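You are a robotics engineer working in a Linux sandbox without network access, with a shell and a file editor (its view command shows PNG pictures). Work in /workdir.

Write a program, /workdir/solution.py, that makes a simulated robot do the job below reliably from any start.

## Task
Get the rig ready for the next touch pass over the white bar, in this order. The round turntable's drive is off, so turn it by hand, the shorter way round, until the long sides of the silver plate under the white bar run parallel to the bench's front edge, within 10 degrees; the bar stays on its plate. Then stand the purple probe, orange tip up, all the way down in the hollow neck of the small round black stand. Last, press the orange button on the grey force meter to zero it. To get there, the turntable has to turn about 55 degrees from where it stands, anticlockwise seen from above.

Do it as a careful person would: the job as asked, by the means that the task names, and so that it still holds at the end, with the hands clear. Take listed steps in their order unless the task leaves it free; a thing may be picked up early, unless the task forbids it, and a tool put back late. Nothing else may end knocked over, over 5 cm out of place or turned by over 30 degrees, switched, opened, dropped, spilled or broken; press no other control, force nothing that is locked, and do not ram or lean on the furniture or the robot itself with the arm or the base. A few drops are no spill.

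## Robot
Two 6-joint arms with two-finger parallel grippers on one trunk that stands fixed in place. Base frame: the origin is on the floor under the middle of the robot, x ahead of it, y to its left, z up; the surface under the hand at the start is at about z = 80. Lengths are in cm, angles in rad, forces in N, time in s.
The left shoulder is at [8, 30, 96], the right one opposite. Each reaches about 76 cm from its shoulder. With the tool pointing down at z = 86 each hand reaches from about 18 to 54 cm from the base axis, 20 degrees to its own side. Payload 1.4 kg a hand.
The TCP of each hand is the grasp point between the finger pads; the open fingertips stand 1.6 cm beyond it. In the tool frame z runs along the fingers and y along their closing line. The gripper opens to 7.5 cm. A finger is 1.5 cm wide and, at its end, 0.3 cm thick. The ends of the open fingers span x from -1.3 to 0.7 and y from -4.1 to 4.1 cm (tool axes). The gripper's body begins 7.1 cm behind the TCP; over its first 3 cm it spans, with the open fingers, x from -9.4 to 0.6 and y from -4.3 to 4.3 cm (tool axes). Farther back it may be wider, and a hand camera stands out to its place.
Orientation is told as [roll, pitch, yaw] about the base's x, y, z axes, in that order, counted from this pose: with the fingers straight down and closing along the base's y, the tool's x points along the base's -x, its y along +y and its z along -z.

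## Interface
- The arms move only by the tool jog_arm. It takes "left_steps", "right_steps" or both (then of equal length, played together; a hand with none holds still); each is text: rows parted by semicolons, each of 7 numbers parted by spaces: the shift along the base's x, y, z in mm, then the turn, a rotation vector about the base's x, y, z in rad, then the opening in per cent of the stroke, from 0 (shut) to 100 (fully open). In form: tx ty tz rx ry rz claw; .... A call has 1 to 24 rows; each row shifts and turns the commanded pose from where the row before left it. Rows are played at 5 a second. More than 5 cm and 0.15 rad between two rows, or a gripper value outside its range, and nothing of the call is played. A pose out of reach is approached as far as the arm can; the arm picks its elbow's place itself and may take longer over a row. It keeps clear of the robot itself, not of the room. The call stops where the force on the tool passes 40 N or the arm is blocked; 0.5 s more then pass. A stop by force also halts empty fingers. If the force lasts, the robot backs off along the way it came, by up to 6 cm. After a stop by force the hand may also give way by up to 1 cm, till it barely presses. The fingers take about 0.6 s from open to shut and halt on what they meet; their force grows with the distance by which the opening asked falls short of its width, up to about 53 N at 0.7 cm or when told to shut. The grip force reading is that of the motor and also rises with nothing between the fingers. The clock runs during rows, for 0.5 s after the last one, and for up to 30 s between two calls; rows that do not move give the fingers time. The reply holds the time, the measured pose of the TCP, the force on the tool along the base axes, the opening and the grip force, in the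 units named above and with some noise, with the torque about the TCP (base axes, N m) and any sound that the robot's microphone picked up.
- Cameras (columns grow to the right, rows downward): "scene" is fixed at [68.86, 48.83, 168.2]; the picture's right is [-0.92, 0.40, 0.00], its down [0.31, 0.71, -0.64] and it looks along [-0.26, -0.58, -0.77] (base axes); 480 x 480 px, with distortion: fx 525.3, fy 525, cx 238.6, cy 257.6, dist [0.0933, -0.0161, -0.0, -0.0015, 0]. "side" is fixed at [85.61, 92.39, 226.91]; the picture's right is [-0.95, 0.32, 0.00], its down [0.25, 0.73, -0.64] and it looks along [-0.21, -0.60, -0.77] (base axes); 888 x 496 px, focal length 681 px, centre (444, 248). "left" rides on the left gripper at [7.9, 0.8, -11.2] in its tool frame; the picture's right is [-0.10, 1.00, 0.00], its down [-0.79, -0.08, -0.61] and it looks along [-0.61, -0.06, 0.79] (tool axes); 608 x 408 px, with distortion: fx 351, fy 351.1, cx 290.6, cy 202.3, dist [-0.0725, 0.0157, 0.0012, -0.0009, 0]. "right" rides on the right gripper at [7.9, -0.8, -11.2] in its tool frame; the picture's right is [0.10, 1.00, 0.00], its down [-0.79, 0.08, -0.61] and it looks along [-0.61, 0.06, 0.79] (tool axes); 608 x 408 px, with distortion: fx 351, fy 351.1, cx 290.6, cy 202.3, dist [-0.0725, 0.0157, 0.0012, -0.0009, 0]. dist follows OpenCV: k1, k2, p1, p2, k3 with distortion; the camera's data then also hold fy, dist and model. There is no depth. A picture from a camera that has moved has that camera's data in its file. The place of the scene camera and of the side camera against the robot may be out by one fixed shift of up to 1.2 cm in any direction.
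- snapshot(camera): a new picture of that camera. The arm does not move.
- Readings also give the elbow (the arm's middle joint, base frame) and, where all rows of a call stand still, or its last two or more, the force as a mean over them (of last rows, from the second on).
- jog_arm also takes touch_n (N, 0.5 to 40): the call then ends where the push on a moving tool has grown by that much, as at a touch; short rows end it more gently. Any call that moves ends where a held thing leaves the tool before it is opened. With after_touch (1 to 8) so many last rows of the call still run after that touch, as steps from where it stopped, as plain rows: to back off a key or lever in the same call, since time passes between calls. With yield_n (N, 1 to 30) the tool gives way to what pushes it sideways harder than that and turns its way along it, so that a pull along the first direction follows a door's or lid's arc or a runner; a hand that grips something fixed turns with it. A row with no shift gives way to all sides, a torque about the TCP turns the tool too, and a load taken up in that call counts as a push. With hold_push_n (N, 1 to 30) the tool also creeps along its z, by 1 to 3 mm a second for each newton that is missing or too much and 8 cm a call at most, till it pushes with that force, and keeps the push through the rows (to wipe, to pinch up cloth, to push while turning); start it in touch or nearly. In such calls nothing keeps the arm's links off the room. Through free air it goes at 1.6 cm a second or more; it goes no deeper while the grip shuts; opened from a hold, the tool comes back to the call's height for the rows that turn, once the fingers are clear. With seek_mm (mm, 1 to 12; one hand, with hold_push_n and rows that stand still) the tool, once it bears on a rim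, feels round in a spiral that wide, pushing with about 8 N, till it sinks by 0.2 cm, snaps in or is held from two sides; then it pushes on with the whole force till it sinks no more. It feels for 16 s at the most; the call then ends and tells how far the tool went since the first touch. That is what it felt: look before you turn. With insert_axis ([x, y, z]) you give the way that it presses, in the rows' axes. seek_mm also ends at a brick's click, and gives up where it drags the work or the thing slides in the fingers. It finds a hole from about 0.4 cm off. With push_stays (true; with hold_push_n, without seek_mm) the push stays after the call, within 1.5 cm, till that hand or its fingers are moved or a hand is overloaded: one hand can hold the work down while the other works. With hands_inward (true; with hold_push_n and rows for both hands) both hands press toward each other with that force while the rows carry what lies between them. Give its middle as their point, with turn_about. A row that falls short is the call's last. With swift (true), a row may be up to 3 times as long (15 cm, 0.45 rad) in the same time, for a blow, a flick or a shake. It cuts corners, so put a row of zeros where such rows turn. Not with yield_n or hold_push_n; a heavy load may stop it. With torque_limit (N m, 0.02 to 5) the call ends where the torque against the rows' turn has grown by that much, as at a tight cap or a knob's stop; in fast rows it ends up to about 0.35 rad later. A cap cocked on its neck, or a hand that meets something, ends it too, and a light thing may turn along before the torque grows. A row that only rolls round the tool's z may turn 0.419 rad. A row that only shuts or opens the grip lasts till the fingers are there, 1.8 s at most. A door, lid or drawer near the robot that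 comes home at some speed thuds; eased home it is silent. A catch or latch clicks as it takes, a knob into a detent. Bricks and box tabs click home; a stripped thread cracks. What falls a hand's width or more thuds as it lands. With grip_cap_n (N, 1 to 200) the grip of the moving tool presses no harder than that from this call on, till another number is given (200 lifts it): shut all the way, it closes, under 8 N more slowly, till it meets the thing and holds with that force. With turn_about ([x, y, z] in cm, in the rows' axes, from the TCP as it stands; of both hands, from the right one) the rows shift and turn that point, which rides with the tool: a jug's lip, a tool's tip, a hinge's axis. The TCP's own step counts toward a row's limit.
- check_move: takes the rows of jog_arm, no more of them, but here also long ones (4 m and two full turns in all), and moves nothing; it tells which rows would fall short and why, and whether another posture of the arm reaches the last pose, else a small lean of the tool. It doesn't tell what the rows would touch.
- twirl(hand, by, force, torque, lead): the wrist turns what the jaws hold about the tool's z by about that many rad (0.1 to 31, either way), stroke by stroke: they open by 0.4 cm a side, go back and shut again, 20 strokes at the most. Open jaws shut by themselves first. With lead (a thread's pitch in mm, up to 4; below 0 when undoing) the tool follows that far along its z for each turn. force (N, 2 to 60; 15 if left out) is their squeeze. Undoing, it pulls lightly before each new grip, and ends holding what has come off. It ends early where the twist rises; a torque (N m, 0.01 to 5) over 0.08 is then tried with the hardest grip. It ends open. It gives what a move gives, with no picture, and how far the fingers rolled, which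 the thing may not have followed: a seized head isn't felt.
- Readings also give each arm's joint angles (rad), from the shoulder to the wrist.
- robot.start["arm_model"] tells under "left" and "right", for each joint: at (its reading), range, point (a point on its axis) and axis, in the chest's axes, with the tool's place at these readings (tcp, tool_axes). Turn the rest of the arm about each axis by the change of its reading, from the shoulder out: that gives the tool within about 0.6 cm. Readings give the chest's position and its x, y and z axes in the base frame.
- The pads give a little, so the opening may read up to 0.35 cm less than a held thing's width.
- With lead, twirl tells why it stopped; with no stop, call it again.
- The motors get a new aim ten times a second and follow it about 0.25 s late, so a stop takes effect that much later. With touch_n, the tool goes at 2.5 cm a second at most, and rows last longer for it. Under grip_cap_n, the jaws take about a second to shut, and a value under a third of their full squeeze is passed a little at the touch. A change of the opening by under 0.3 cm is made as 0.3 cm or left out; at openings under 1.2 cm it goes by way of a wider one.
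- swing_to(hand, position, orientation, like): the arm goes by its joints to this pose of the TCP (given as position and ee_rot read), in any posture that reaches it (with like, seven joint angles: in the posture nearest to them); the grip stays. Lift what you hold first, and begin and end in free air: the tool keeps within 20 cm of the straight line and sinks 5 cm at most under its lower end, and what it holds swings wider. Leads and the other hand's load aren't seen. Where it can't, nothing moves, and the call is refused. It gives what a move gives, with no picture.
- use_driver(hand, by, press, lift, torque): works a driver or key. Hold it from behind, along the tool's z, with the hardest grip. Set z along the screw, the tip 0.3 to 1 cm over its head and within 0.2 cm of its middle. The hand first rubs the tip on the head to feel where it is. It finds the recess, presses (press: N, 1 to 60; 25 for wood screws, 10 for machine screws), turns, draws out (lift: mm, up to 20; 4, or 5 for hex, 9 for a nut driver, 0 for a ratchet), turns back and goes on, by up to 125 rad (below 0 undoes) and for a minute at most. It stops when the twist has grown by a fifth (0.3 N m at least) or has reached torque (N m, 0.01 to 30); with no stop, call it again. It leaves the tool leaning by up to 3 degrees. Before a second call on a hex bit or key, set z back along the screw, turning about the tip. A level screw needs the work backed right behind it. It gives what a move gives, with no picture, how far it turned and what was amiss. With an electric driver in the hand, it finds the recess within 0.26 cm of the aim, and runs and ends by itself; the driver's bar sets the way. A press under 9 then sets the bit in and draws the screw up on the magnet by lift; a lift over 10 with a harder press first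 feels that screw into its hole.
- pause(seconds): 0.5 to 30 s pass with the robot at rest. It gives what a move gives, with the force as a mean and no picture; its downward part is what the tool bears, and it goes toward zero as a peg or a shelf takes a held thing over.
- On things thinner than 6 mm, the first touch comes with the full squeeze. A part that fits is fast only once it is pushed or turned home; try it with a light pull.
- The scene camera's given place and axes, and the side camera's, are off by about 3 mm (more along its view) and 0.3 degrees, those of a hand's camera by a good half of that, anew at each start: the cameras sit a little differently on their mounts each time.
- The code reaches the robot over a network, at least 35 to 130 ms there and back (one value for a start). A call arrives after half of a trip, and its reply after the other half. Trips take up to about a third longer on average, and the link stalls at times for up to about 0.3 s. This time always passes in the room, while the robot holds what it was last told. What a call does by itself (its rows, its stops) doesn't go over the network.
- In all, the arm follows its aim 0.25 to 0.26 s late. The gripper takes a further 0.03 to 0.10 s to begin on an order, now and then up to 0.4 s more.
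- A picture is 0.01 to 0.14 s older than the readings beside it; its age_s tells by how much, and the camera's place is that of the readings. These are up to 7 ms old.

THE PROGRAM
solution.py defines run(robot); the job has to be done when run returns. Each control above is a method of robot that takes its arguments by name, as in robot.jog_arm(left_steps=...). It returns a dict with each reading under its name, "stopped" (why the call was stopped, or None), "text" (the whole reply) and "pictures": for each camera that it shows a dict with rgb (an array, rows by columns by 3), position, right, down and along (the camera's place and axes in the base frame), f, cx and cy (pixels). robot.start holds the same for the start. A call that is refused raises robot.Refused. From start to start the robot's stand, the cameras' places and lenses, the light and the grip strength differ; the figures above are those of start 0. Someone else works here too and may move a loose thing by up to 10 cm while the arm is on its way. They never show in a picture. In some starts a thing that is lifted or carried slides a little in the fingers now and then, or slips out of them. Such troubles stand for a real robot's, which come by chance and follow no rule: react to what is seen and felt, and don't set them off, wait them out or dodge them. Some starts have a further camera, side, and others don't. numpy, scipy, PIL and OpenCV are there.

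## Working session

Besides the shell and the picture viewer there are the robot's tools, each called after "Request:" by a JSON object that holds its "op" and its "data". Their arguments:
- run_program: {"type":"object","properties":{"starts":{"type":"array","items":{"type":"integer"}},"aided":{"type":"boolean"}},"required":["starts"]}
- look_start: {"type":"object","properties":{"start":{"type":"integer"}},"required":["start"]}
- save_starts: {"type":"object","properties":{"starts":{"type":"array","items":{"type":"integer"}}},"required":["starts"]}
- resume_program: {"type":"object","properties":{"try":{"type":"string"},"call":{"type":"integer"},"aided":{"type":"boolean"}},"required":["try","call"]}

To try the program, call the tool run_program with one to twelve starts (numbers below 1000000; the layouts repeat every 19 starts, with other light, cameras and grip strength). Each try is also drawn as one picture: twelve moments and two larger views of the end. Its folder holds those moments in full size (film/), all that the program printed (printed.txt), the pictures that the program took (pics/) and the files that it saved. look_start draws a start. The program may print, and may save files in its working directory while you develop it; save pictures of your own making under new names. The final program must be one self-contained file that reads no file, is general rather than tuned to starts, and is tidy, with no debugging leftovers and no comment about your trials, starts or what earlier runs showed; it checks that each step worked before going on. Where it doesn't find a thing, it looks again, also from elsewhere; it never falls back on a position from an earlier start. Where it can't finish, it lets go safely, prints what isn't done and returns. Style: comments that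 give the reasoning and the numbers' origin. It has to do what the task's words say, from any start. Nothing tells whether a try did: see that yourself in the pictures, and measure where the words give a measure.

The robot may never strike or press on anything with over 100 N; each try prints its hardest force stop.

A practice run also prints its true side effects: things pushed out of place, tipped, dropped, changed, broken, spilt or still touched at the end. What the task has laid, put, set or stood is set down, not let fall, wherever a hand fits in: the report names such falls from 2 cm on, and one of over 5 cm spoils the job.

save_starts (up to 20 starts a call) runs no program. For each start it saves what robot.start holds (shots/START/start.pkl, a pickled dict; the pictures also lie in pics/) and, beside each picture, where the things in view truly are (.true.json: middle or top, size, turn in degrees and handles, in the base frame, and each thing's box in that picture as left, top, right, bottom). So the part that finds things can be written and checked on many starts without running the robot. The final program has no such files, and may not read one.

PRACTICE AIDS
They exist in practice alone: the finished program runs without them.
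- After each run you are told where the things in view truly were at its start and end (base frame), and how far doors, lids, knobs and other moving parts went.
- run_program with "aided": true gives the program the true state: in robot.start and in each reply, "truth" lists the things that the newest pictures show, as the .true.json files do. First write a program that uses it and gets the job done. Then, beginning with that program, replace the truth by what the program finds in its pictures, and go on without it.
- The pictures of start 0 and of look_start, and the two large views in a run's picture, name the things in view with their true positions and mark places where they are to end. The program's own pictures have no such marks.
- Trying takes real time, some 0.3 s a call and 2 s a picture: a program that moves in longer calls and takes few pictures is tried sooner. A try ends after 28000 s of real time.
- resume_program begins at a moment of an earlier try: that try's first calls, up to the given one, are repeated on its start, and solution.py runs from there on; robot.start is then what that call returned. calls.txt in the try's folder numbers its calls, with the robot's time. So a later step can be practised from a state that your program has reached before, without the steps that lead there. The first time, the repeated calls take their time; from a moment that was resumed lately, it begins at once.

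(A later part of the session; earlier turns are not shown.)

```bash
cd /workdir/runs; grep -v "insert.lower\|pick_up.lower\|relax\|\.rise\|held_probe\|settle\|lay_down.lower" 017_start3/log.txt | cut -c1-170 | head -120
```

```text
    find_table 000_scene: [75.44  4.96 91.51] z[-0.  0.  1.] x35.2 [62/74 46/68] 5.7s
    find_stand 000_scene: [45.09 -5.4  79.94] z[0. 0. 1.] x0.0 [56/72 31/72] 5.2s
    find_front_edge 000_scene: 1.5707963267948966 [] 0.9s
  1 t9 r travel.park          n10 d[ -5.61 -13.02   9.6 ] -> [ 34.34 -43.14  97.88] w7.5 butt [45.  15.  80.8] tilt 90 dir 180
  2 t13 l face.travel          n15 d[ 20.78 -19.35  15.05] -> [ 60.31  10.58 103.88] w7.5 st [45.0, -5.0]
    find_table_near 003_left: [75.27  4.53 89.93] z[0.03 0.01 1.  ] x34.6 [59/69 24/54] 0.8s
    learn l off [-1.1  0.8  0.8] -> [75.62  4.57 90.58]
  4 t16 l drag_disc.travel     n8  d[10.59  1.   -5.38] -> [70.67 11.14 99.06] w7.5 ang 35.0
  5 t18 l drag_disc.grip       n4  d[0. 0. 0.] -> [70.86 11.1  99.08] w0.0 ang 35.0
  8 t21 l drag_disc.lower      n1  d[ 0.14 -0.05 -0.6 ] -> [70.78 11.6  94.04] w0.0 ang 35.0
  9 t22 l drag_disc.lower      n1  d[ 0.02 -0.11 -0.6 ] -> [70.92 11.54 94.06] w0.0 ang 35.0
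 10 t22 l drag_disc.lower      n1  d[-0.13 -0.05 -0.6 ] -> [70.82 11.5  93.34] w0.0 ang 35.0
 11 t23 l drag_disc.lower      n1  d[-0.02 -0.01 -0.6 ] -> [70.76 11.5  92.8 ] w0.0 ang 35.0
 12 t24 l drag_disc.lower      n1  d[ 0.04 -0.01 -0.6 ] -> [70.79 11.47 92.4 ] w0.0 ang 35.0
 13 t24 l drag_disc.lower      n1  d[ 0.    0.02 -0.6 ] -> [70.95 11.44 92.33] w0.0 ang 34.1
 14 t25 l drag_disc.lower      n1  d[-0.15  0.05 -0.6 ] -> [71.1  11.5  92.29] w0.0 ang 33.2
 15 t26 l drag_disc.lower      n1  d[-0.31 -0.01 -0.6 ] -> [71.08 11.32 92.27] w0.0 ang 32.9
 16 t27 l drag_disc.lower      n1  d[-0.29  0.17 -0.6 ] -> [71.11 11.52 92.16] w0.0 ang 32.9
 17 t28 l drag_disc.lower      n1  d[-0.31 -0.02 -0.6 ] -> [71.07 11.47 92.14] w0.0 ang 32.8
 18 t30 l turn_table.drag_disc n10 d[-2.89 -2.65 -0.01] -> [68.66  9.67 92.1 ] w0.0 ang 48.0
    find_turned_table 019_scene: [75.44  5.02 91.61] z[-0.  0.  1.] x48.2 [66/75 31/75] 0.4s
 20 t33 l turn_table.drag_disc n10 d[-1.61 -3.56 -0.01] -> [66.91  6.18 92.11] w0.0 ang 69.0
    find_turned_table 021_scene: [75.49  4.95 91.45] z[0. 0. 1.] x69.1 [71/76 31/75] 0.3s
 22 t36 l turn_table.drag_disc n7  d[ 0.05 -2.75 -0.  ] -> [66.41  3.42 92.14] w0.0 ang 80.4
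    find_turned_table 023_scene: [75.48  4.93 91.37] z[ 0. -0.  1.] x80.0 [59/76 30/74] 0.3s
 24 t37 l turn_table.drag_disc n4  d[ 0.35 -1.27 -0.  ] -> [66.76  1.99 92.15] w0.0 ang 88.2
    find_turned_table 025_scene: [75.5   4.87 91.24] z[0. 0. 1.] x87.9 [57/75 30/74] 0.3s
 26 t39 l turn_table.drag_disc n1  d[ 0.1  -0.26 -0.  ] -> [66.83  1.73 92.15] w0.0 ang 89.7
    find_turned_table 027_scene: [75.51  4.84 91.18] z[0. 0. 1.] x89.4 [55/75 28/74] 0.4s
 30 t43 l turn_table.drag_disc n4  d[-2.83  1.    4.  ] -> [64.66  2.08 98.31] w0.0 ang 90.2
    find_turned_table 031_scene: [75.49  4.87 91.23] z[-0. -0.  1.] x90.0 [60/75 30/74] 0.4s
    find_stand 031_scene: None [42/72 26/72] 2.5s
    find_stand 032_side: [45.46 -5.86 80.05] z[0. 0. 1.] x0.0 [63/72 32/72] 2.6s
    find_lying_probe 031_scene: [44.86 14.7  80.73] z[-1. -0. -0.] x-179.6 [54/61] 0.0s
 33 t52 l travel.park          n13 d[-9.15 27.65 -0.04] -> [55.4  29.58 98.16] w0.0 butt [45.  15.  80.8] tilt 90 dir 180
 34 t54 l travel.park          n12 d[-21.41  12.94   0.06] -> [33.98 42.81 98.45] w0.0 butt [45.  15.  80.8] tilt 90 dir 180
 35 t58 r pick_up.travel       n13 d[10.48 26.21 -3.36] -> [ 44.22 -16.94  94.8 ] w7.5 butt [45.  15.  80.8] tilt 90 dir 180 st [45.0, -5.0]
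 36 t62 r pick_up.travel       n16 d[-15.59  31.55  -5.71] -> [29.02 14.76 89.22] w7.5 butt [45.  15.  80.8] tilt 90 dir 180 st [45.0, -5.0]
 37 t63 r pick_up.grip         n4  d[0. 0. 0.] -> [29.01 14.85 89.22] w4.0 butt [45.  15.  80.8] tilt 90 dir 180 st [45.0, -5.0]
    find_lying_probe 038_right: [44.83 14.78 80.6 ] z[-1.   -0.06  0.05] x4.4 [60/61 60/61] 0.2s
    learn r off [-1.2 -2.5  0.1] -> [45.53 15.47 81.76]
    find_lying_probe 038_right: [45.51 15.47 81.77] z[-1.   -0.04  0.  ] x19.9 [60/61 60/61] 0.3s
    learn r off [-1.2 -2.7  0.1] -> [45.55 15.52 81.85]
    find_lying_probe 040_right: [45.69 15.31 81.47] z[-1.   -0.04 -0.  ] x-148.1 [54/61 54/61] 0.3s
    learn r off [-1.2 -2.6  0.1] -> [45.68 15.28 81.44]
 48 t73 r pick_up.grip         n4  d[0. 0. 0.] -> [37.98 14.88 82.19] w1.4 butt [45.  14.7 80.8] tilt 90 dir 180 st [45.0, -5.0]
 53 t78 r approach_stand.travel n4  d[0.39 0.65 5.21] -> [38.16 15.3  91.19] w1.4 butt [45.2 15.4 90. ] tilt 91 dir 180 st [45.0, -5.0]
 54 t83 r approach_stand.travel n22 d[  2.64 -26.68  10.07] -> [ 40.44 -11.18 101.15] w1.4 butt [ 40.79 -10.9   94.11] tilt 4 dir 166 st [45.0, -5.0]
 55 t84 r approach_stand.travel n3  d[ 0.35  0.02 -3.33] -> [ 40.59 -11.33  98.35] w1.4 butt [ 40.3 -11.   91.3] tilt 2 dir 27 st [45.0, -5.0]
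    find_stand 056_right: [45.12 -4.58 79.24] z[-0.03  0.03  1.  ] x0.0 [92/99 92/99] 3.2s
    learn r off [-0.3 -1.   0.7] -> [44.94 -4.48 79.71]
    find_stand 056_right: [44.95 -4.48 79.7 ] z[-0.  0.  1.] x0.0 [92/99 92/99] 3.5s
    learn r off [-0.2 -0.9  0.7] -> [44.94 -4.46 79.74]
    find_mouth 059_right: [45.15 -4.43 79.68] z[-0.   -0.01  1.  ] x-0.0 [57/104 24/75] 0.2s
    find_mouth 062_right: [45.26 -4.45 79.62] z[-0.01 -0.01  1.  ] x-0.0 [68/90 22/71] 0.2s
 83 t112 r lay_down.travel      n4  d[-0.27 -0.05  4.07] -> [ 44.93  -5.58 100.73] w1.4 butt [45.1  -4.7  93.32] tilt 4 dir -153 st [45.0, -5.0]
 84 t116 r lay_down.travel      n13 d[-2.09 10.82 -7.01] -> [42.74  5.06 94.9 ] w1.4 butt [48.57  5.8  90.42] tilt 57 dir 180 st [45.0, -5.0]
 85 t119 r lay_down.travel      n12 d[-1.24 10.65  0.38] -> [41.42 15.62 95.41] w1.4 butt [47.47 19.78 95.3 ] tilt 96 dir -151 st [45.0, -5.0]
 86 t120 r lay_down.travel      n5  d[-0.27 -0.38 -5.55] -> [41.26 15.42 90.15] w1.4 butt [47.32 19.46 89.4 ] tilt 92 dir -151 st [45.0, -5.0]
 95 t129 r lay_down.grip        n4  d[0. 0. 0.] -> [41.4  16.04 82.26] w3.9 butt [46.86 20.78 80.8 ] tilt 90 dir -152 st [45.0, -5.0]
    find_stand 099_scene: [45.09 -5.38 79.96] z[0. 0. 1.] x-0.0 [54/72 33/72] 2.2s
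    find_lying_probe 099_scene: None [] 0.0s
    find_lying_probe 100_side: None [] 0.0s
101 t139 r locate.park          n17 d[  9.22 -35.36   5.76] -> [ 50.92 -19.13  96.71] w3.9 butt [46.86 20.78 80.8 ] tilt 90 dir -152 st [45.0, -5.0]
102 t142 r locate.park          n14 d[-16.47 -23.68   1.88] -> [ 34.4  -43.14  98.91] w3.9 butt [46.86 20.78 80.8 ] tilt 90 dir -152
    find_lying_probe 103_scene: [46.68 20.5  80.52] z[-0.88 -0.47 -0.  ] x-151.8 [54/61] 0.1s
104 t146 r pick_up.travel       n13 d[11.3  24.79 -4.63] -> [ 45.27 -18.37  94.2 ] w3.9 butt [46.86 20.78 80.8 ] tilt 90 dir -152 st [45.0, -5.0]
105 t150 r pick_up.travel       n16 d[-13.16  31.21  -5.8 ] -> [32.38 12.9  88.7 ] w3.9 butt [46.86 20.78 80.8 ] tilt 90 dir -152 st [45.0, -5.0]
106 t151 r pick_up.grip         n4  d[0. 0. 0.] -> [32.37 12.91 88.71] w3.9 butt [46.86 20.78 80.8 ] tilt 90 dir -152 st [45.0, -5.0]
    find_lying_probe 107_right: [47.1  20.83 80.47] z[-0.86 -0.5   0.03] x30.1 [58/61 58/61] 0.2s
    learn r off [-1.8 -1.8  0.7] -> [47.18 21.51 81.35]
    find_lying_probe 109_right: [47.28 21.23 81.35] z[-0.87 -0.49  0.01] x26.2 [57/61 57/61] 0.6s
    learn r off [-2.2 -2.   0.7] -> [47.26 21.38 81.52]
117 t160 r pick_up.grip         n4  d[0. 0. 0.] -> [40.71 17.83 82.43] w1.4 butt [46.82 21.06 80.8 ] tilt 90 dir -151 st [45.0, -5.0]
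122 t166 r approach_stand.travel n5  d[0.43 0.63 5.61] -> [40.85 18.01 92.05] w1.4 butt [47.06 21.28 90.5 ] tilt 92 dir -152 st [45.0, -5.0]
123 t169 r approach_stand.travel n12 d[  1.   -16.1    1.29] -> [42.16  1.77 93.31] w1.4 butt [47.5   1.91 88.17] tilt 54 dir 177 st [45.0, -5.0]
124 t172 r approach_stand.travel n13 d[ -1.54 -12.61   8.22] -> [ 40.31 -10.99 101.26] w1.4 butt [ 40.79 -10.59  94.02] tilt 4 dir 143 st [45.0, -5.0]
125 t173 r approach_stand.travel n3  d[ 0.31  0.02 -3.34] -> [ 40.33 -11.04  98.7 ] w1.4 butt [ 40.3  -10.7   91.51] tilt 3 dir 72 st [45.0, -5.0]
    find_stand 126_right: [45.23 -4.42 79.44] z[-0.04  0.01  1.  ] x0.0 [88/101 88/101] 3.0s
    learn r off [-0.9 -1.3  1.7] -> [44.92 -4.52 79.48]
    find_stand 126_right: [44.93 -4.52 79.47] z[-0.  0.  1.] x0.0 [88/101 88/101] 3.2s
    learn r off [-0.9 -1.2  1.7] -> [44.92 -4.52 79.48]
    find_mouth 129_right: [45.08 -4.49 79.48] z[-0.  0.  1.] x-0.0 [60/93 36/108] 0.2s
    find_mouth 132_right: [45.11 -4.48 79.47] z[-0. -0.  1.] x-0.0 [51/87 23/67] 0.2s
145 t195 r lay_down.travel      n4  d[-0.26 -0.05  4.1 ] -> [ 45.04  -5.59 100.23] w1.4 butt [45.19 -4.7  92.91] tilt 4 dir -166 st [45.0, -5.0]
146 t198 r lay_down.travel      n13 d[-2.27 10.74 -6.98] -> [42.83  5.16 94.8 ] w1.4 butt [48.5   5.9  90.16] tilt 57 dir -179 st [45.0, -5.0]
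147 t201 r lay_down.travel      n12 d[-1.2  10.59  0.49] -> [41.49 15.78 95.44] w1.4 butt [47.53 19.76 94.79] tilt 96 dir -150 st [45.0, -5.0]
148 t203 r lay_down.travel      n5  d[-0.27 -0.38 -5.55] -> [41.29 15.42 90.29] w1.4 butt [47.31 19.45 89.1 ] tilt 91 dir -149 st [45.0, -5.0]
159 t213 r lay_down.grip        n4  d[0. 0. 0.] -> [41.27 15.9  82.09] w4.0 butt [47.28 19.33 80.8 ] tilt 90 dir -151 st [45.0, -5.0]
    find_stand 163_scene: [45.09 -5.38 79.96] z[0. 0. 1.] x0.0 [55/72 31/72] 2.3s
    find_lying_probe 163_scene: [47.1  18.92 80.51] z[-0.87 -0.49 -0.  ] x-150.5 [53/61] 0.0s
164 t221 r pick_up.travel       n7  d[-7.94 -4.53 -1.95] -> [33.3  11.24 88.73] w4.0 butt [47.28 19.33 80.8 ] tilt 90 dir -151 st [45.0, -5.0]
165 t222 r pick_up.grip         n4  d[0. 0. 0.] -> [33.3  11.23 88.72] w4.0 butt [47.28 19.33 80.8 ] tilt 90 dir -151 st [45.0, -5.0]
    find_lying_probe 166_right: [47.37 19.27 80.87] z[-0.86 -0.5   0.03] x33.3 [61/61 60/61] 0.2s
    learn r off [-2.3 -1.9  1.8] -> [47.43 19.87 81.66]
    find_lying_probe 169_right: [47.65 19.78 81.46] z[-0.87 -0.5   0.  ] x-22.8 [58/61 58/61] 0.2s
    learn r off [-2.4 -1.9  1.8] -> [47.65 19.79 81.48]
177 t233 r pick_up.grip         n4  d[0. 0. 0.] -> [41.15 16.13 82.31] w1.4 butt [47.32 19.26 80.8 ] tilt 90 dir -151 st [45.0, -5.0]
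182 t238 r approach_stand.travel n5  d[0.46 0.64 5.52] -> [41.43 16.42 91.73] w1.4 butt [47.45 19.87 90.3 ] tilt 92 dir -150 st [45.0, -5.0]
183 t241 r approach_stand.travel n12 d[  0.1  -15.22   1.49] -> [41.96  1.09 93.21] w1.4 butt [47.35  1.4  88.24] tilt 55 dir 179 st [45.0, -5.0]
184 t244 r approach_stand.travel n13 d[ -1.46 -11.79   8.31] -> [ 40.25 -10.89 101.31] w1.4 butt [ 40.9  -10.5   94.13] tilt 6 dir 153 st [45.0, -5.0]
185 t245 r approach_stand.travel n3  d[ 0.3   0.02 -3.34] -> [ 40.15 -10.93  98.47] w1.4 butt [ 39.9  -10.6   91.31] tilt 3 dir 56 st [45.0, -5.0]
    find_stand 186_right: [45.14 -4.53 79.35] z[-0.03  0.    1.  ] x0.0 [93/108 93/108] 2.7s
    learn r off [-1.4 -1.6  2.4] -> [44.93 -4.63 79.33]
    find_mouth 191_right: [45.13 -4.56 79.43] z[-0.  0.  1.] x-0.5 [58/101 24/94] 0.2s
    find_mouth 196_right: [45.11 -4.51 79.49] z[-0.01  0.    1.  ] x-0.5 [67/83 19/73] 0.2s
210 t267 r lay_down.travel      n4  d[-0.27 -0.05  4.09] -> [ 44.93  -5.39 100.52] w1.4 butt [45.   -4.7  93.31] tilt 3 dir -162 st [45.0, -4.9]
211 t271 r lay_down.travel      n13 d[-2.3  10.52 -7.19] -> [42.5   5.12 94.61] w1.4 butt [48.12  5.6  89.85] tilt 56 dir -179 st [45.0, -4.9]
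212 t274 r lay_down.travel      n12 d[-0.96 10.5   0.25] -> [41.33 15.75 95.13] w1.4 butt [47.39 19.64 94.49] tilt 95 dir -149 st [45.0, -4.9]
213 t275 r lay_down.travel      n5  d[-0.29 -0.4  -5.54] -> [41.27 15.62 89.94] w1.4 butt [47.31 19.35 88.7 ] tilt 90 dir -149 st [45.0, -4.9]
224 t285 r lay_down.grip        n4  d[0. 0. 0.] -> [41.18 15.88 82.08] w4.0 butt [47.21 19.25 80.8 ] tilt 90 dir -149 st [45.0, -4.9]
    find_stand 228_scene: [45.1  -5.27 79.94] z[0. 0. 1.] x0.0 [56/72 31/72] 1.9s
    find_lying_probe 228_scene: [47.04 18.87 80.47] z[-0.86 -0.51 -0.  ] x-149.1 [54/61] 0.0s
229 t293 r pick_up.travel       n7  d[-7.6  -4.83 -1.62] -> [33.86 10.92 89.2 ] w4.0 butt [47.21 19.25 80.8 ] tilt 90 dir -149 st [45.0, -4.9]
230 t294 r pick_up.grip         n4  d[0. 0. 0.] -> [33.8  10.94 89.14] w4.0 butt [47.21 19.25 80.8 ] tilt 90 dir -149 st [45.0, -4.9]
    find_lying_probe 231_right: [47.49 19.39 81.14] z[-0.86 -0.52  0.02] x36.4 [60/61 60/61] 0.2s
    learn r off [-2.3 -1.9  2.5] -> [47.52 19.72 81.58]
    find_lying_probe 234_right: [47.57 19.64 81.47] z[-0.86 -0.51 -0.  ] x-112.1 [58/61 58/61] 0.3s
    learn r off [-2.2 -1.9  2.5] -> [47.57 19.63 81.45]
242 t304 r pick_up.grip         n4  d[0. 0. 0.] -> [41.07 15.65 82.2 ] w1.4 butt [47.41 19.05 80.8 ] tilt 90 dir -149 st [45.0, -4.9]
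```

```bash
cd /workdir/dev; cat show.py; python show.py 017_start0 mouth 300
```

```text
from L import *
size=int(sys.argv[3]) if len(sys.argv)>3 else 400
ims=[draw(v,globals()[f['best'][0]],Pose(*f['best'][1]),size,text=v.tag+' %d/%d'%f['best'][2][:2]) for r in sys.argv[1].split(',') for v,f in runfits(r,sys.argv[2]) if f['best']]
mont(ims,'/workdir/v/a.png',min(len(ims),1600//size),gamma=.7)
```

View /workdir/v/a.png

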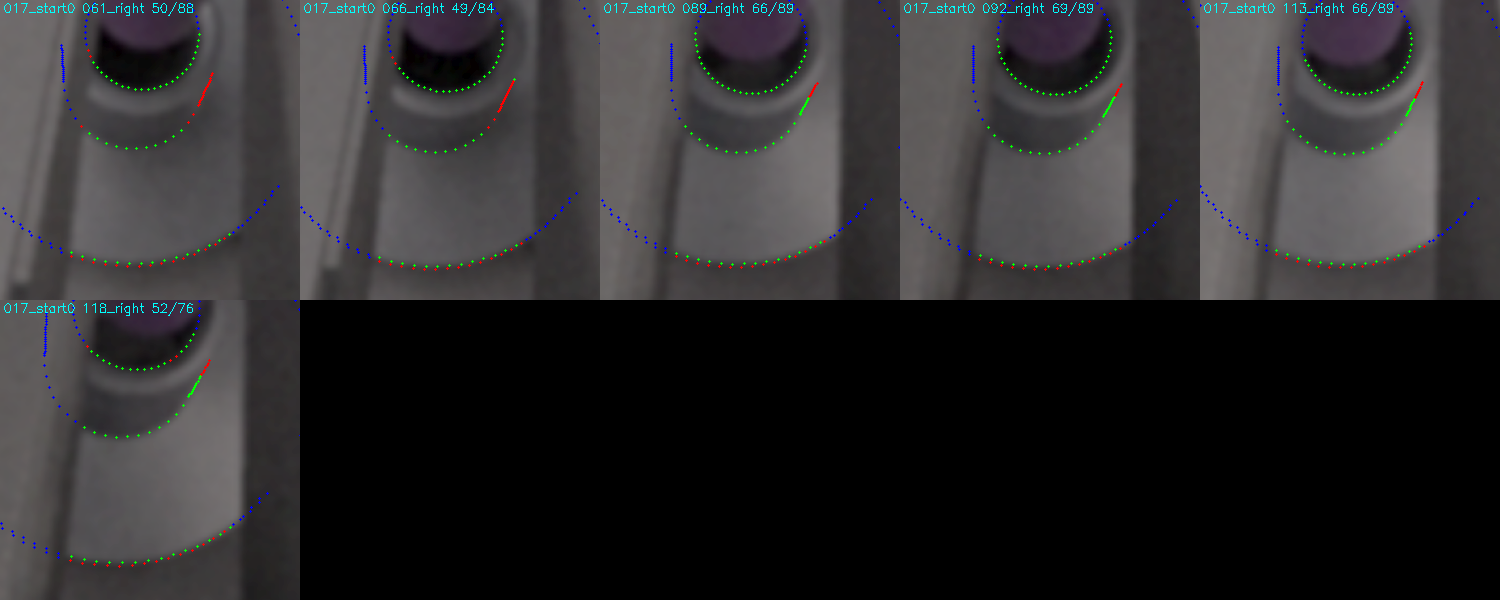

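```bash
cd /workdir/runs; sed -n '/^ 57 /,/^ 83 /p' 017_start3/log.txt | cut -c1-170; grep -c . 017_start9/log.txt;  grep "find_mouth\|find_stand [0-9]*_[lr]\|find_seated\|STOP" 017_start9/log.txt | cut -c1-150 | head -50
```

```text
 57 t92 r insert.settle        n6  d[ 4.25  6.27 -3.01] -> [45.15 -5.55 95.59] w1.4 butt [44.8 -5.2 88.1] tilt 2 dir 63 st [45.0, -5.0]
 58 t93 r insert.settle        n1  d[-0.1   0.17  0.18] -> [45.12 -5.44 95.62] w1.4 butt [44.6  -5.1  88.11] tilt 2 dir 45 st [45.0, -5.0]
    find_held_probe 059_right: [-5.71  0.07  5.01] z[ 0.82 -0.   -0.57] x0.0 [52/61] 0.1s
    find_mouth 059_right: [45.15 -4.43 79.68] z[-0.   -0.01  1.  ] x-0.0 [57/104 24/75] 0.2s
 60 t94 r insert.settle        n2  d[ 0.25  0.12 -1.63] -> [45.53 -5.2  94.41] w1.4 butt [45.3 -4.6 87. ] tilt 0 dir 0 st [45.0, -5.0]
 61 t95 r insert.settle        n1  d[-0.28 -0.1  -0.49] -> [45.26 -5.29 93.81] w1.4 butt [45.  -4.8 86.4] tilt 1 dir 90 st [45.0, -5.0]
    find_held_probe 062_right: [-5.7   0.04  5.02] z[ 0.82 -0.   -0.57] x0.0 [48/61] 0.0s
    find_mouth 062_right: [45.26 -4.45 79.62] z[-0.01 -0.01  1.  ] x-0.0 [68/90 22/71] 0.2s
 63 t96 r insert.lower         n1  d[ 0.2  -0.06 -0.07] -> [45.29 -5.3  93.65] w1.4 butt [45.  -4.8 86.2] tilt 1 dir 90 st [45.0, -5.0]
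 64 t97 r insert.lower         n1  d[ 0.08 -0.03 -0.3 ] -> [45.29 -5.37 93.32] w1.4 butt [44.8 -4.8 85.9] tilt 1 dir 45 st [45.0, -5.0]
 65 t98 r insert.lower         n1  d[ 0.08  0.04 -0.3 ] -> [45.27 -5.36 93.02] w1.4 butt [44.7 -4.8 85.5] tilt 1 dir 27 st [45.0, -5.0]
 66 t99 r insert.lower         n1  d[ 0.11  0.03 -0.08] -> [45.41 -5.34 93.01] w1.4 butt [44.9 -4.6 85.5] tilt 1 dir 0 st [45.0, -5.0]
 67 t99 r insert.lower         n1  d[-0.03  0.01 -0.3 ] -> [45.6 -5.3 93. ] w1.4 butt [45.1 -4.6 85.5] tilt 0 dir 0 st [45.0, -5.0]
 68 t100 r insert.lower         n1  d[-0.23 -0.03 -0.08] -> [45.56 -5.25 93.  ] w1.4 butt [45.2 -4.4 85.5] tilt 0 dir -90 st [45.0, -5.0]
 69 t101 r insert.lower         n1  d[-0.19 -0.08 -0.07] -> [45.48 -5.16 92.93] w1.4 butt [45.1 -4.4 85.5] tilt 1 dir -90 st [45.0, -5.0]
 70 t102 r insert.lower         n1  d[-0.11 -0.17 -0.07] -> [45.36 -5.27 92.95] w1.4 butt [45.  -4.3 85.5] tilt 2 dir -90 st [45.0, -5.0]
 71 t102 r insert.lower         n1  d[ 0.01 -0.06 -0.3 ] -> [45.38 -5.35 92.93] w1.4 butt [45.1 -4.3 85.5] tilt 2 dir -117 st [45.0, -5.0]
 72 t103 r insert.lower         n1  d[-0.01  0.02 -0.3 ] -> [45.36 -5.35 92.91] w1.4 butt [45.1  -4.2  85.51] tilt 2 dir -108 st [45.0, -5.0]
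 73 t104 r insert.lower         n1  d[ 0.01  0.02 -0.3 ] -> [45.27 -5.24 92.9 ] w1.4 butt [45.1 -4.4 85.5] tilt 2 dir -117 st [45.0, -5.0]
 74 t105 r insert.lower         n1  d[ 0.1  -0.09 -0.07] -> [45.36 -5.41 92.85] w1.4 butt [45.1  -4.2  85.51] tilt 2 dir -108 st [45.0, -5.0]
 75 t105 r insert.lower         n1  d[ 0.01  0.08 -0.3 ] -> [45.34 -5.28 92.9 ] w1.4 butt [45.1  -4.2  85.51] tilt 2 dir -108 st [45.0, -5.0]
 76 t106 r insert.lower         n1  d[ 0.03 -0.05 -0.3 ] -> [45.33 -5.28 92.88] w1.4 butt [45.1 -4.4 85.5] tilt 3 dir -117 st [45.0, -5.0]
 77 t107 r insert.lower         n1  d[ 0.04 -0.05 -0.3 ] -> [45.36 -5.36 92.84] w1.4 butt [45.   -4.21 85.51] tilt 3 dir -90 st [45.0, -5.0]
 78 t108 r insert.lower         n1  d[ 0.02  0.03 -0.3 ] -> [45.38 -5.27 92.8 ] w1.4 butt [45.   -4.21 85.51] tilt 4 dir -90 st [45.0, -5.0]
 79 t108 r rise.relax           n2  d[-0.09  0.13  1.15] -> [45.36 -5.25 92.85] w1.4 butt [45.   -4.21 85.51] tilt 4 dir -90 st [45.0, -5.0]
 80 t110 r insert.rise          n3  d[0.   0.   3.74] -> [44.93 -5.56 94.37] w1.4 butt [44.4 -4.8 86.9] tilt 2 dir -27 st [45.0, -5.0]
 81 t111 r insert.rise          n3  d[0.   0.   2.23] -> [44.91 -5.52 96.56] w1.4 butt [44.4 -4.8 89. ] tilt 2 dir -27 st [45.0, -5.0]
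    find_held_probe 082_right: [-5.65  0.09  5.08] z[ 0.82 -0.   -0.57] x-0.0 [51/61] 0.0s
 83 t112 r lay_down.travel      n4  d[-0.27 -0.05  4.07] -> [ 44.93  -5.58 100.73] w1.4 butt [45.1  -4.7  93.32] tilt 4 dir -153 st [45.0, -5.0]
1126
    find_stand 051_left: [44.75 -0.75 80.58] z[-0.02  0.01  1.  ] x0.0 [130/157 130/157] 3.0s
    find_mouth 054_left: [44.84 -0.22 80.3 ] z[-0.  0.  1.] x-0.2 [71/89 34/123] 0.2s
    find_mouth 057_left: [44.83 -0.22 80.27] z[-0. -0.  1.] x-0.2 [72/91 26/97] 0.1s
    find_stand 071_left: [44.49 -0.37 80.53] z[ 0. -0.  1.] x0.0 [90/122 90/122] 3.4s
    find_mouth 074_left: [44.86 -0.29 80.46] z[-0.  0.  1.] x0.0 [70/90 31/59] 0.2s
    find_mouth 077_left: [44.88 -0.31 80.39] z[-0.01  0.    1.  ] x0.0 [72/91 30/100] 0.1s
    find_stand 094_left: [44.58 -0.48 80.52] z[-0.  0.  1.] x0.0 [101/132 101/132] 3.7s
    find_mouth 097_left: [44.91 -0.22 80.43] z[-0.  0.  1.] x-0.1 [67/86 27/96] 0.3s
    find_mouth 100_left: [44.92 -0.21 80.33] z[-0.01  0.    1.  ] x-0.1 [69/87 25/58] 0.2s
    find_stand 114_left: [44.49 -0.39 80.67] z[ 0.01 -0.    1.  ] x0.0 [91/117 90/117] 3.4s
    find_mouth 117_left: [44.94 -0.31 80.65] z[-0.01 -0.    1.  ] x0.1 [70/88 29/60] 0.2s
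    find_mouth 120_left: [44.95 -0.35 80.54] z[-0.01  0.    1.  ] x0.1 [67/90 27/100] 0.2s
    find_stand 168_left: [44.73 -0.71 80.56] z[-0.02  0.01  1.  ] x0.0 [127/152 126/152] 3.3s
    find_mouth 171_left: [44.84 -0.19 80.32] z[0. 0. 1.] x-0.2 [70/90 31/123] 0.2s
    find_mouth 174_left: [44.83 -0.18 80.24] z[0. 0. 1.] x-0.2 [72/89 27/96] 0.2s
    find_stand 188_left: [44.6  -0.35 80.27] z[ 0.01 -0.    1.  ] x0.0 [90/121 89/121] 2.4s
    find_mouth 191_left: [45.01 -0.23 80.36] z[-0. -0.  1.] x0.0 [67/85 25/95] 0.2s
    find_mouth 194_left: [44.99 -0.2  80.31] z[-0.01 -0.    1.  ] x0.0 [69/91 26/99] 0.2s
    find_stand 207_left: [44.74 -0.38 80.5 ] z[-0.  0.  1.] x0.0 [101/128 101/128] 4.0s
    find_mouth 210_left: [45.03 -0.13 80.43] z[-0. -0.  1.] x-0.0 [64/84 29/121] 0.1s
    find_mouth 213_left: [45.02 -0.17 80.32] z[-0. -0.  1.] x-0.0 [63/80 28/57] 0.1s
    find_stand 230_left: [44.73 -0.36 80.41] z[0.01 0.   1.  ] x-0.0 [101/130 101/130] 2.7s
    find_mouth 233_left: [45.14 -0.21 80.53] z[-0.01 -0.    1.  ] x0.0 [72/90 24/62] 0.1s
    find_mouth 238_left: [45.11 -0.22 80.44] z[-0.01 -0.    1.  ] x0.0 [71/92 24/96] 0.2s
    find_stand 291_left: [44.91 -0.6  80.47] z[-0.01  0.    1.  ] x0.0 [120/158 120/158] 4.6s
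    find_mouth 294_left: [45.04 -0.19 80.26] z[-0.  0.  1.] x-0.1 [72/90 30/106] 0.2s
    find_mouth 299_left: [44.98 -0.28 80.31] z[-0.  0.  1.] x-0.1 [67/82 28/80] 0.3s
    find_stand 319_left: [44.69 -0.42 80.39] z[ 0. -0.  1.] x0.0 [104/135 104/135] 5.0s
    find_mouth 322_left: [45.07 -0.25 80.43] z[-0. -0.  1.] x0.0 [73/91 29/104] 0.2s
    find_mouth 327_left: [45.04 -0.29 80.42] z[-0.01 -0.    1.  ] x0.0 [57/70 22/73] 0.2s
    find_stand 352_left: [44.74 -0.48 80.45] z[-0. -0.  1.] x-0.0 [99/133 99/133] 5.4s
    find_mouth 355_left: [45.05 -0.23 80.37] z[-0.  0.  1.] x0.0 [68/87 25/96] 0.2s
    find_mouth 360_left: [45.04 -0.28 80.39] z[-0.01  0.    1.  ] x0.0 [58/72 28/79] 0.2s
    find_stand 378_left: [44.73 -0.46 80.44] z[-0.  0.  1.] x0.0 [109/141 109/141] 5.1s
    find_mouth 382_left: [45.12 -0.28 80.32] z[-0.01  0.    1.  ] x-0.0 [67/89 29/104] 0.2s
    find_mouth 385_left: [45.07 -0.26 80.37] z[-0.01  0.    1.  ] x-0.0 [66/83 28/101] 0.2s
    find_stand 434_left: [44.81 -0.56 80.47] z[-0.01  0.    1.  ] x0.0 [126/154 126/154] 3.8s
    find_mouth 437_left: [44.98 -0.22 80.39] z[ 0. -0.  1.] x-0.1 [72/91 27/103] 0.2s
    find_mouth 439_left: [45.03 -0.2  80.32] z[-0. -0.  1.] x-0.1 [64/83 28/57] 0.2s
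    find_stand 455_left: [44.6  -0.44 80.53] z[ 0.01 -0.    1.  ] x0.0 [88/115 88/115] 4.1s
    find_mouth 458_left: [45.02 -0.31 80.52] z[-0.  0.  1.] x0.1 [67/85 27/55] 0.2s
    find_mouth 461_left: [45.05 -0.39 80.43] z[-0.01  0.01  1.  ] x0.1 [71/95 28/102] 0.2s
    find_stand 476_left: [44.71 -0.57 80.59] z[-0.  0.  1.] x0.0 [106/132 106/132] 4.2s
    find_mouth 479_left: [45.03 -0.3  80.49] z[-0. -0.  1.] x-0.0 [65/85 28/58] 0.2s
    find_mouth 482_left: [45.05 -0.27 80.41] z[-0.01 -0.    1.  ] x-0.0 [66/88 31/98] 0.2s
    find_stand 498_left: [44.7  -0.51 80.58] z[-0.  0.  1.] x0.0 [101/128 101/128] 2.7s
    find_mouth 503_left: [45.01 -0.21 80.47] z[-0.  0.  1.] x-0.0 [65/83 26/99] 0.2s
    find_mouth 506_left: [45.01 -0.21 80.39] z[-0.  0.  1.] x-0.0 [71/88 26/96] 0.1s
    find_stand 555_left: [44.83 -0.55 80.33] z[-0.  0.  1.] x0.0 [110/143 110/143] 4.0s
    find_mouth 558_left: [45.13 -0.2  80.21] z[ 0. -0.  1.] x-0.1 [60/86 29/100] 0.2s
```

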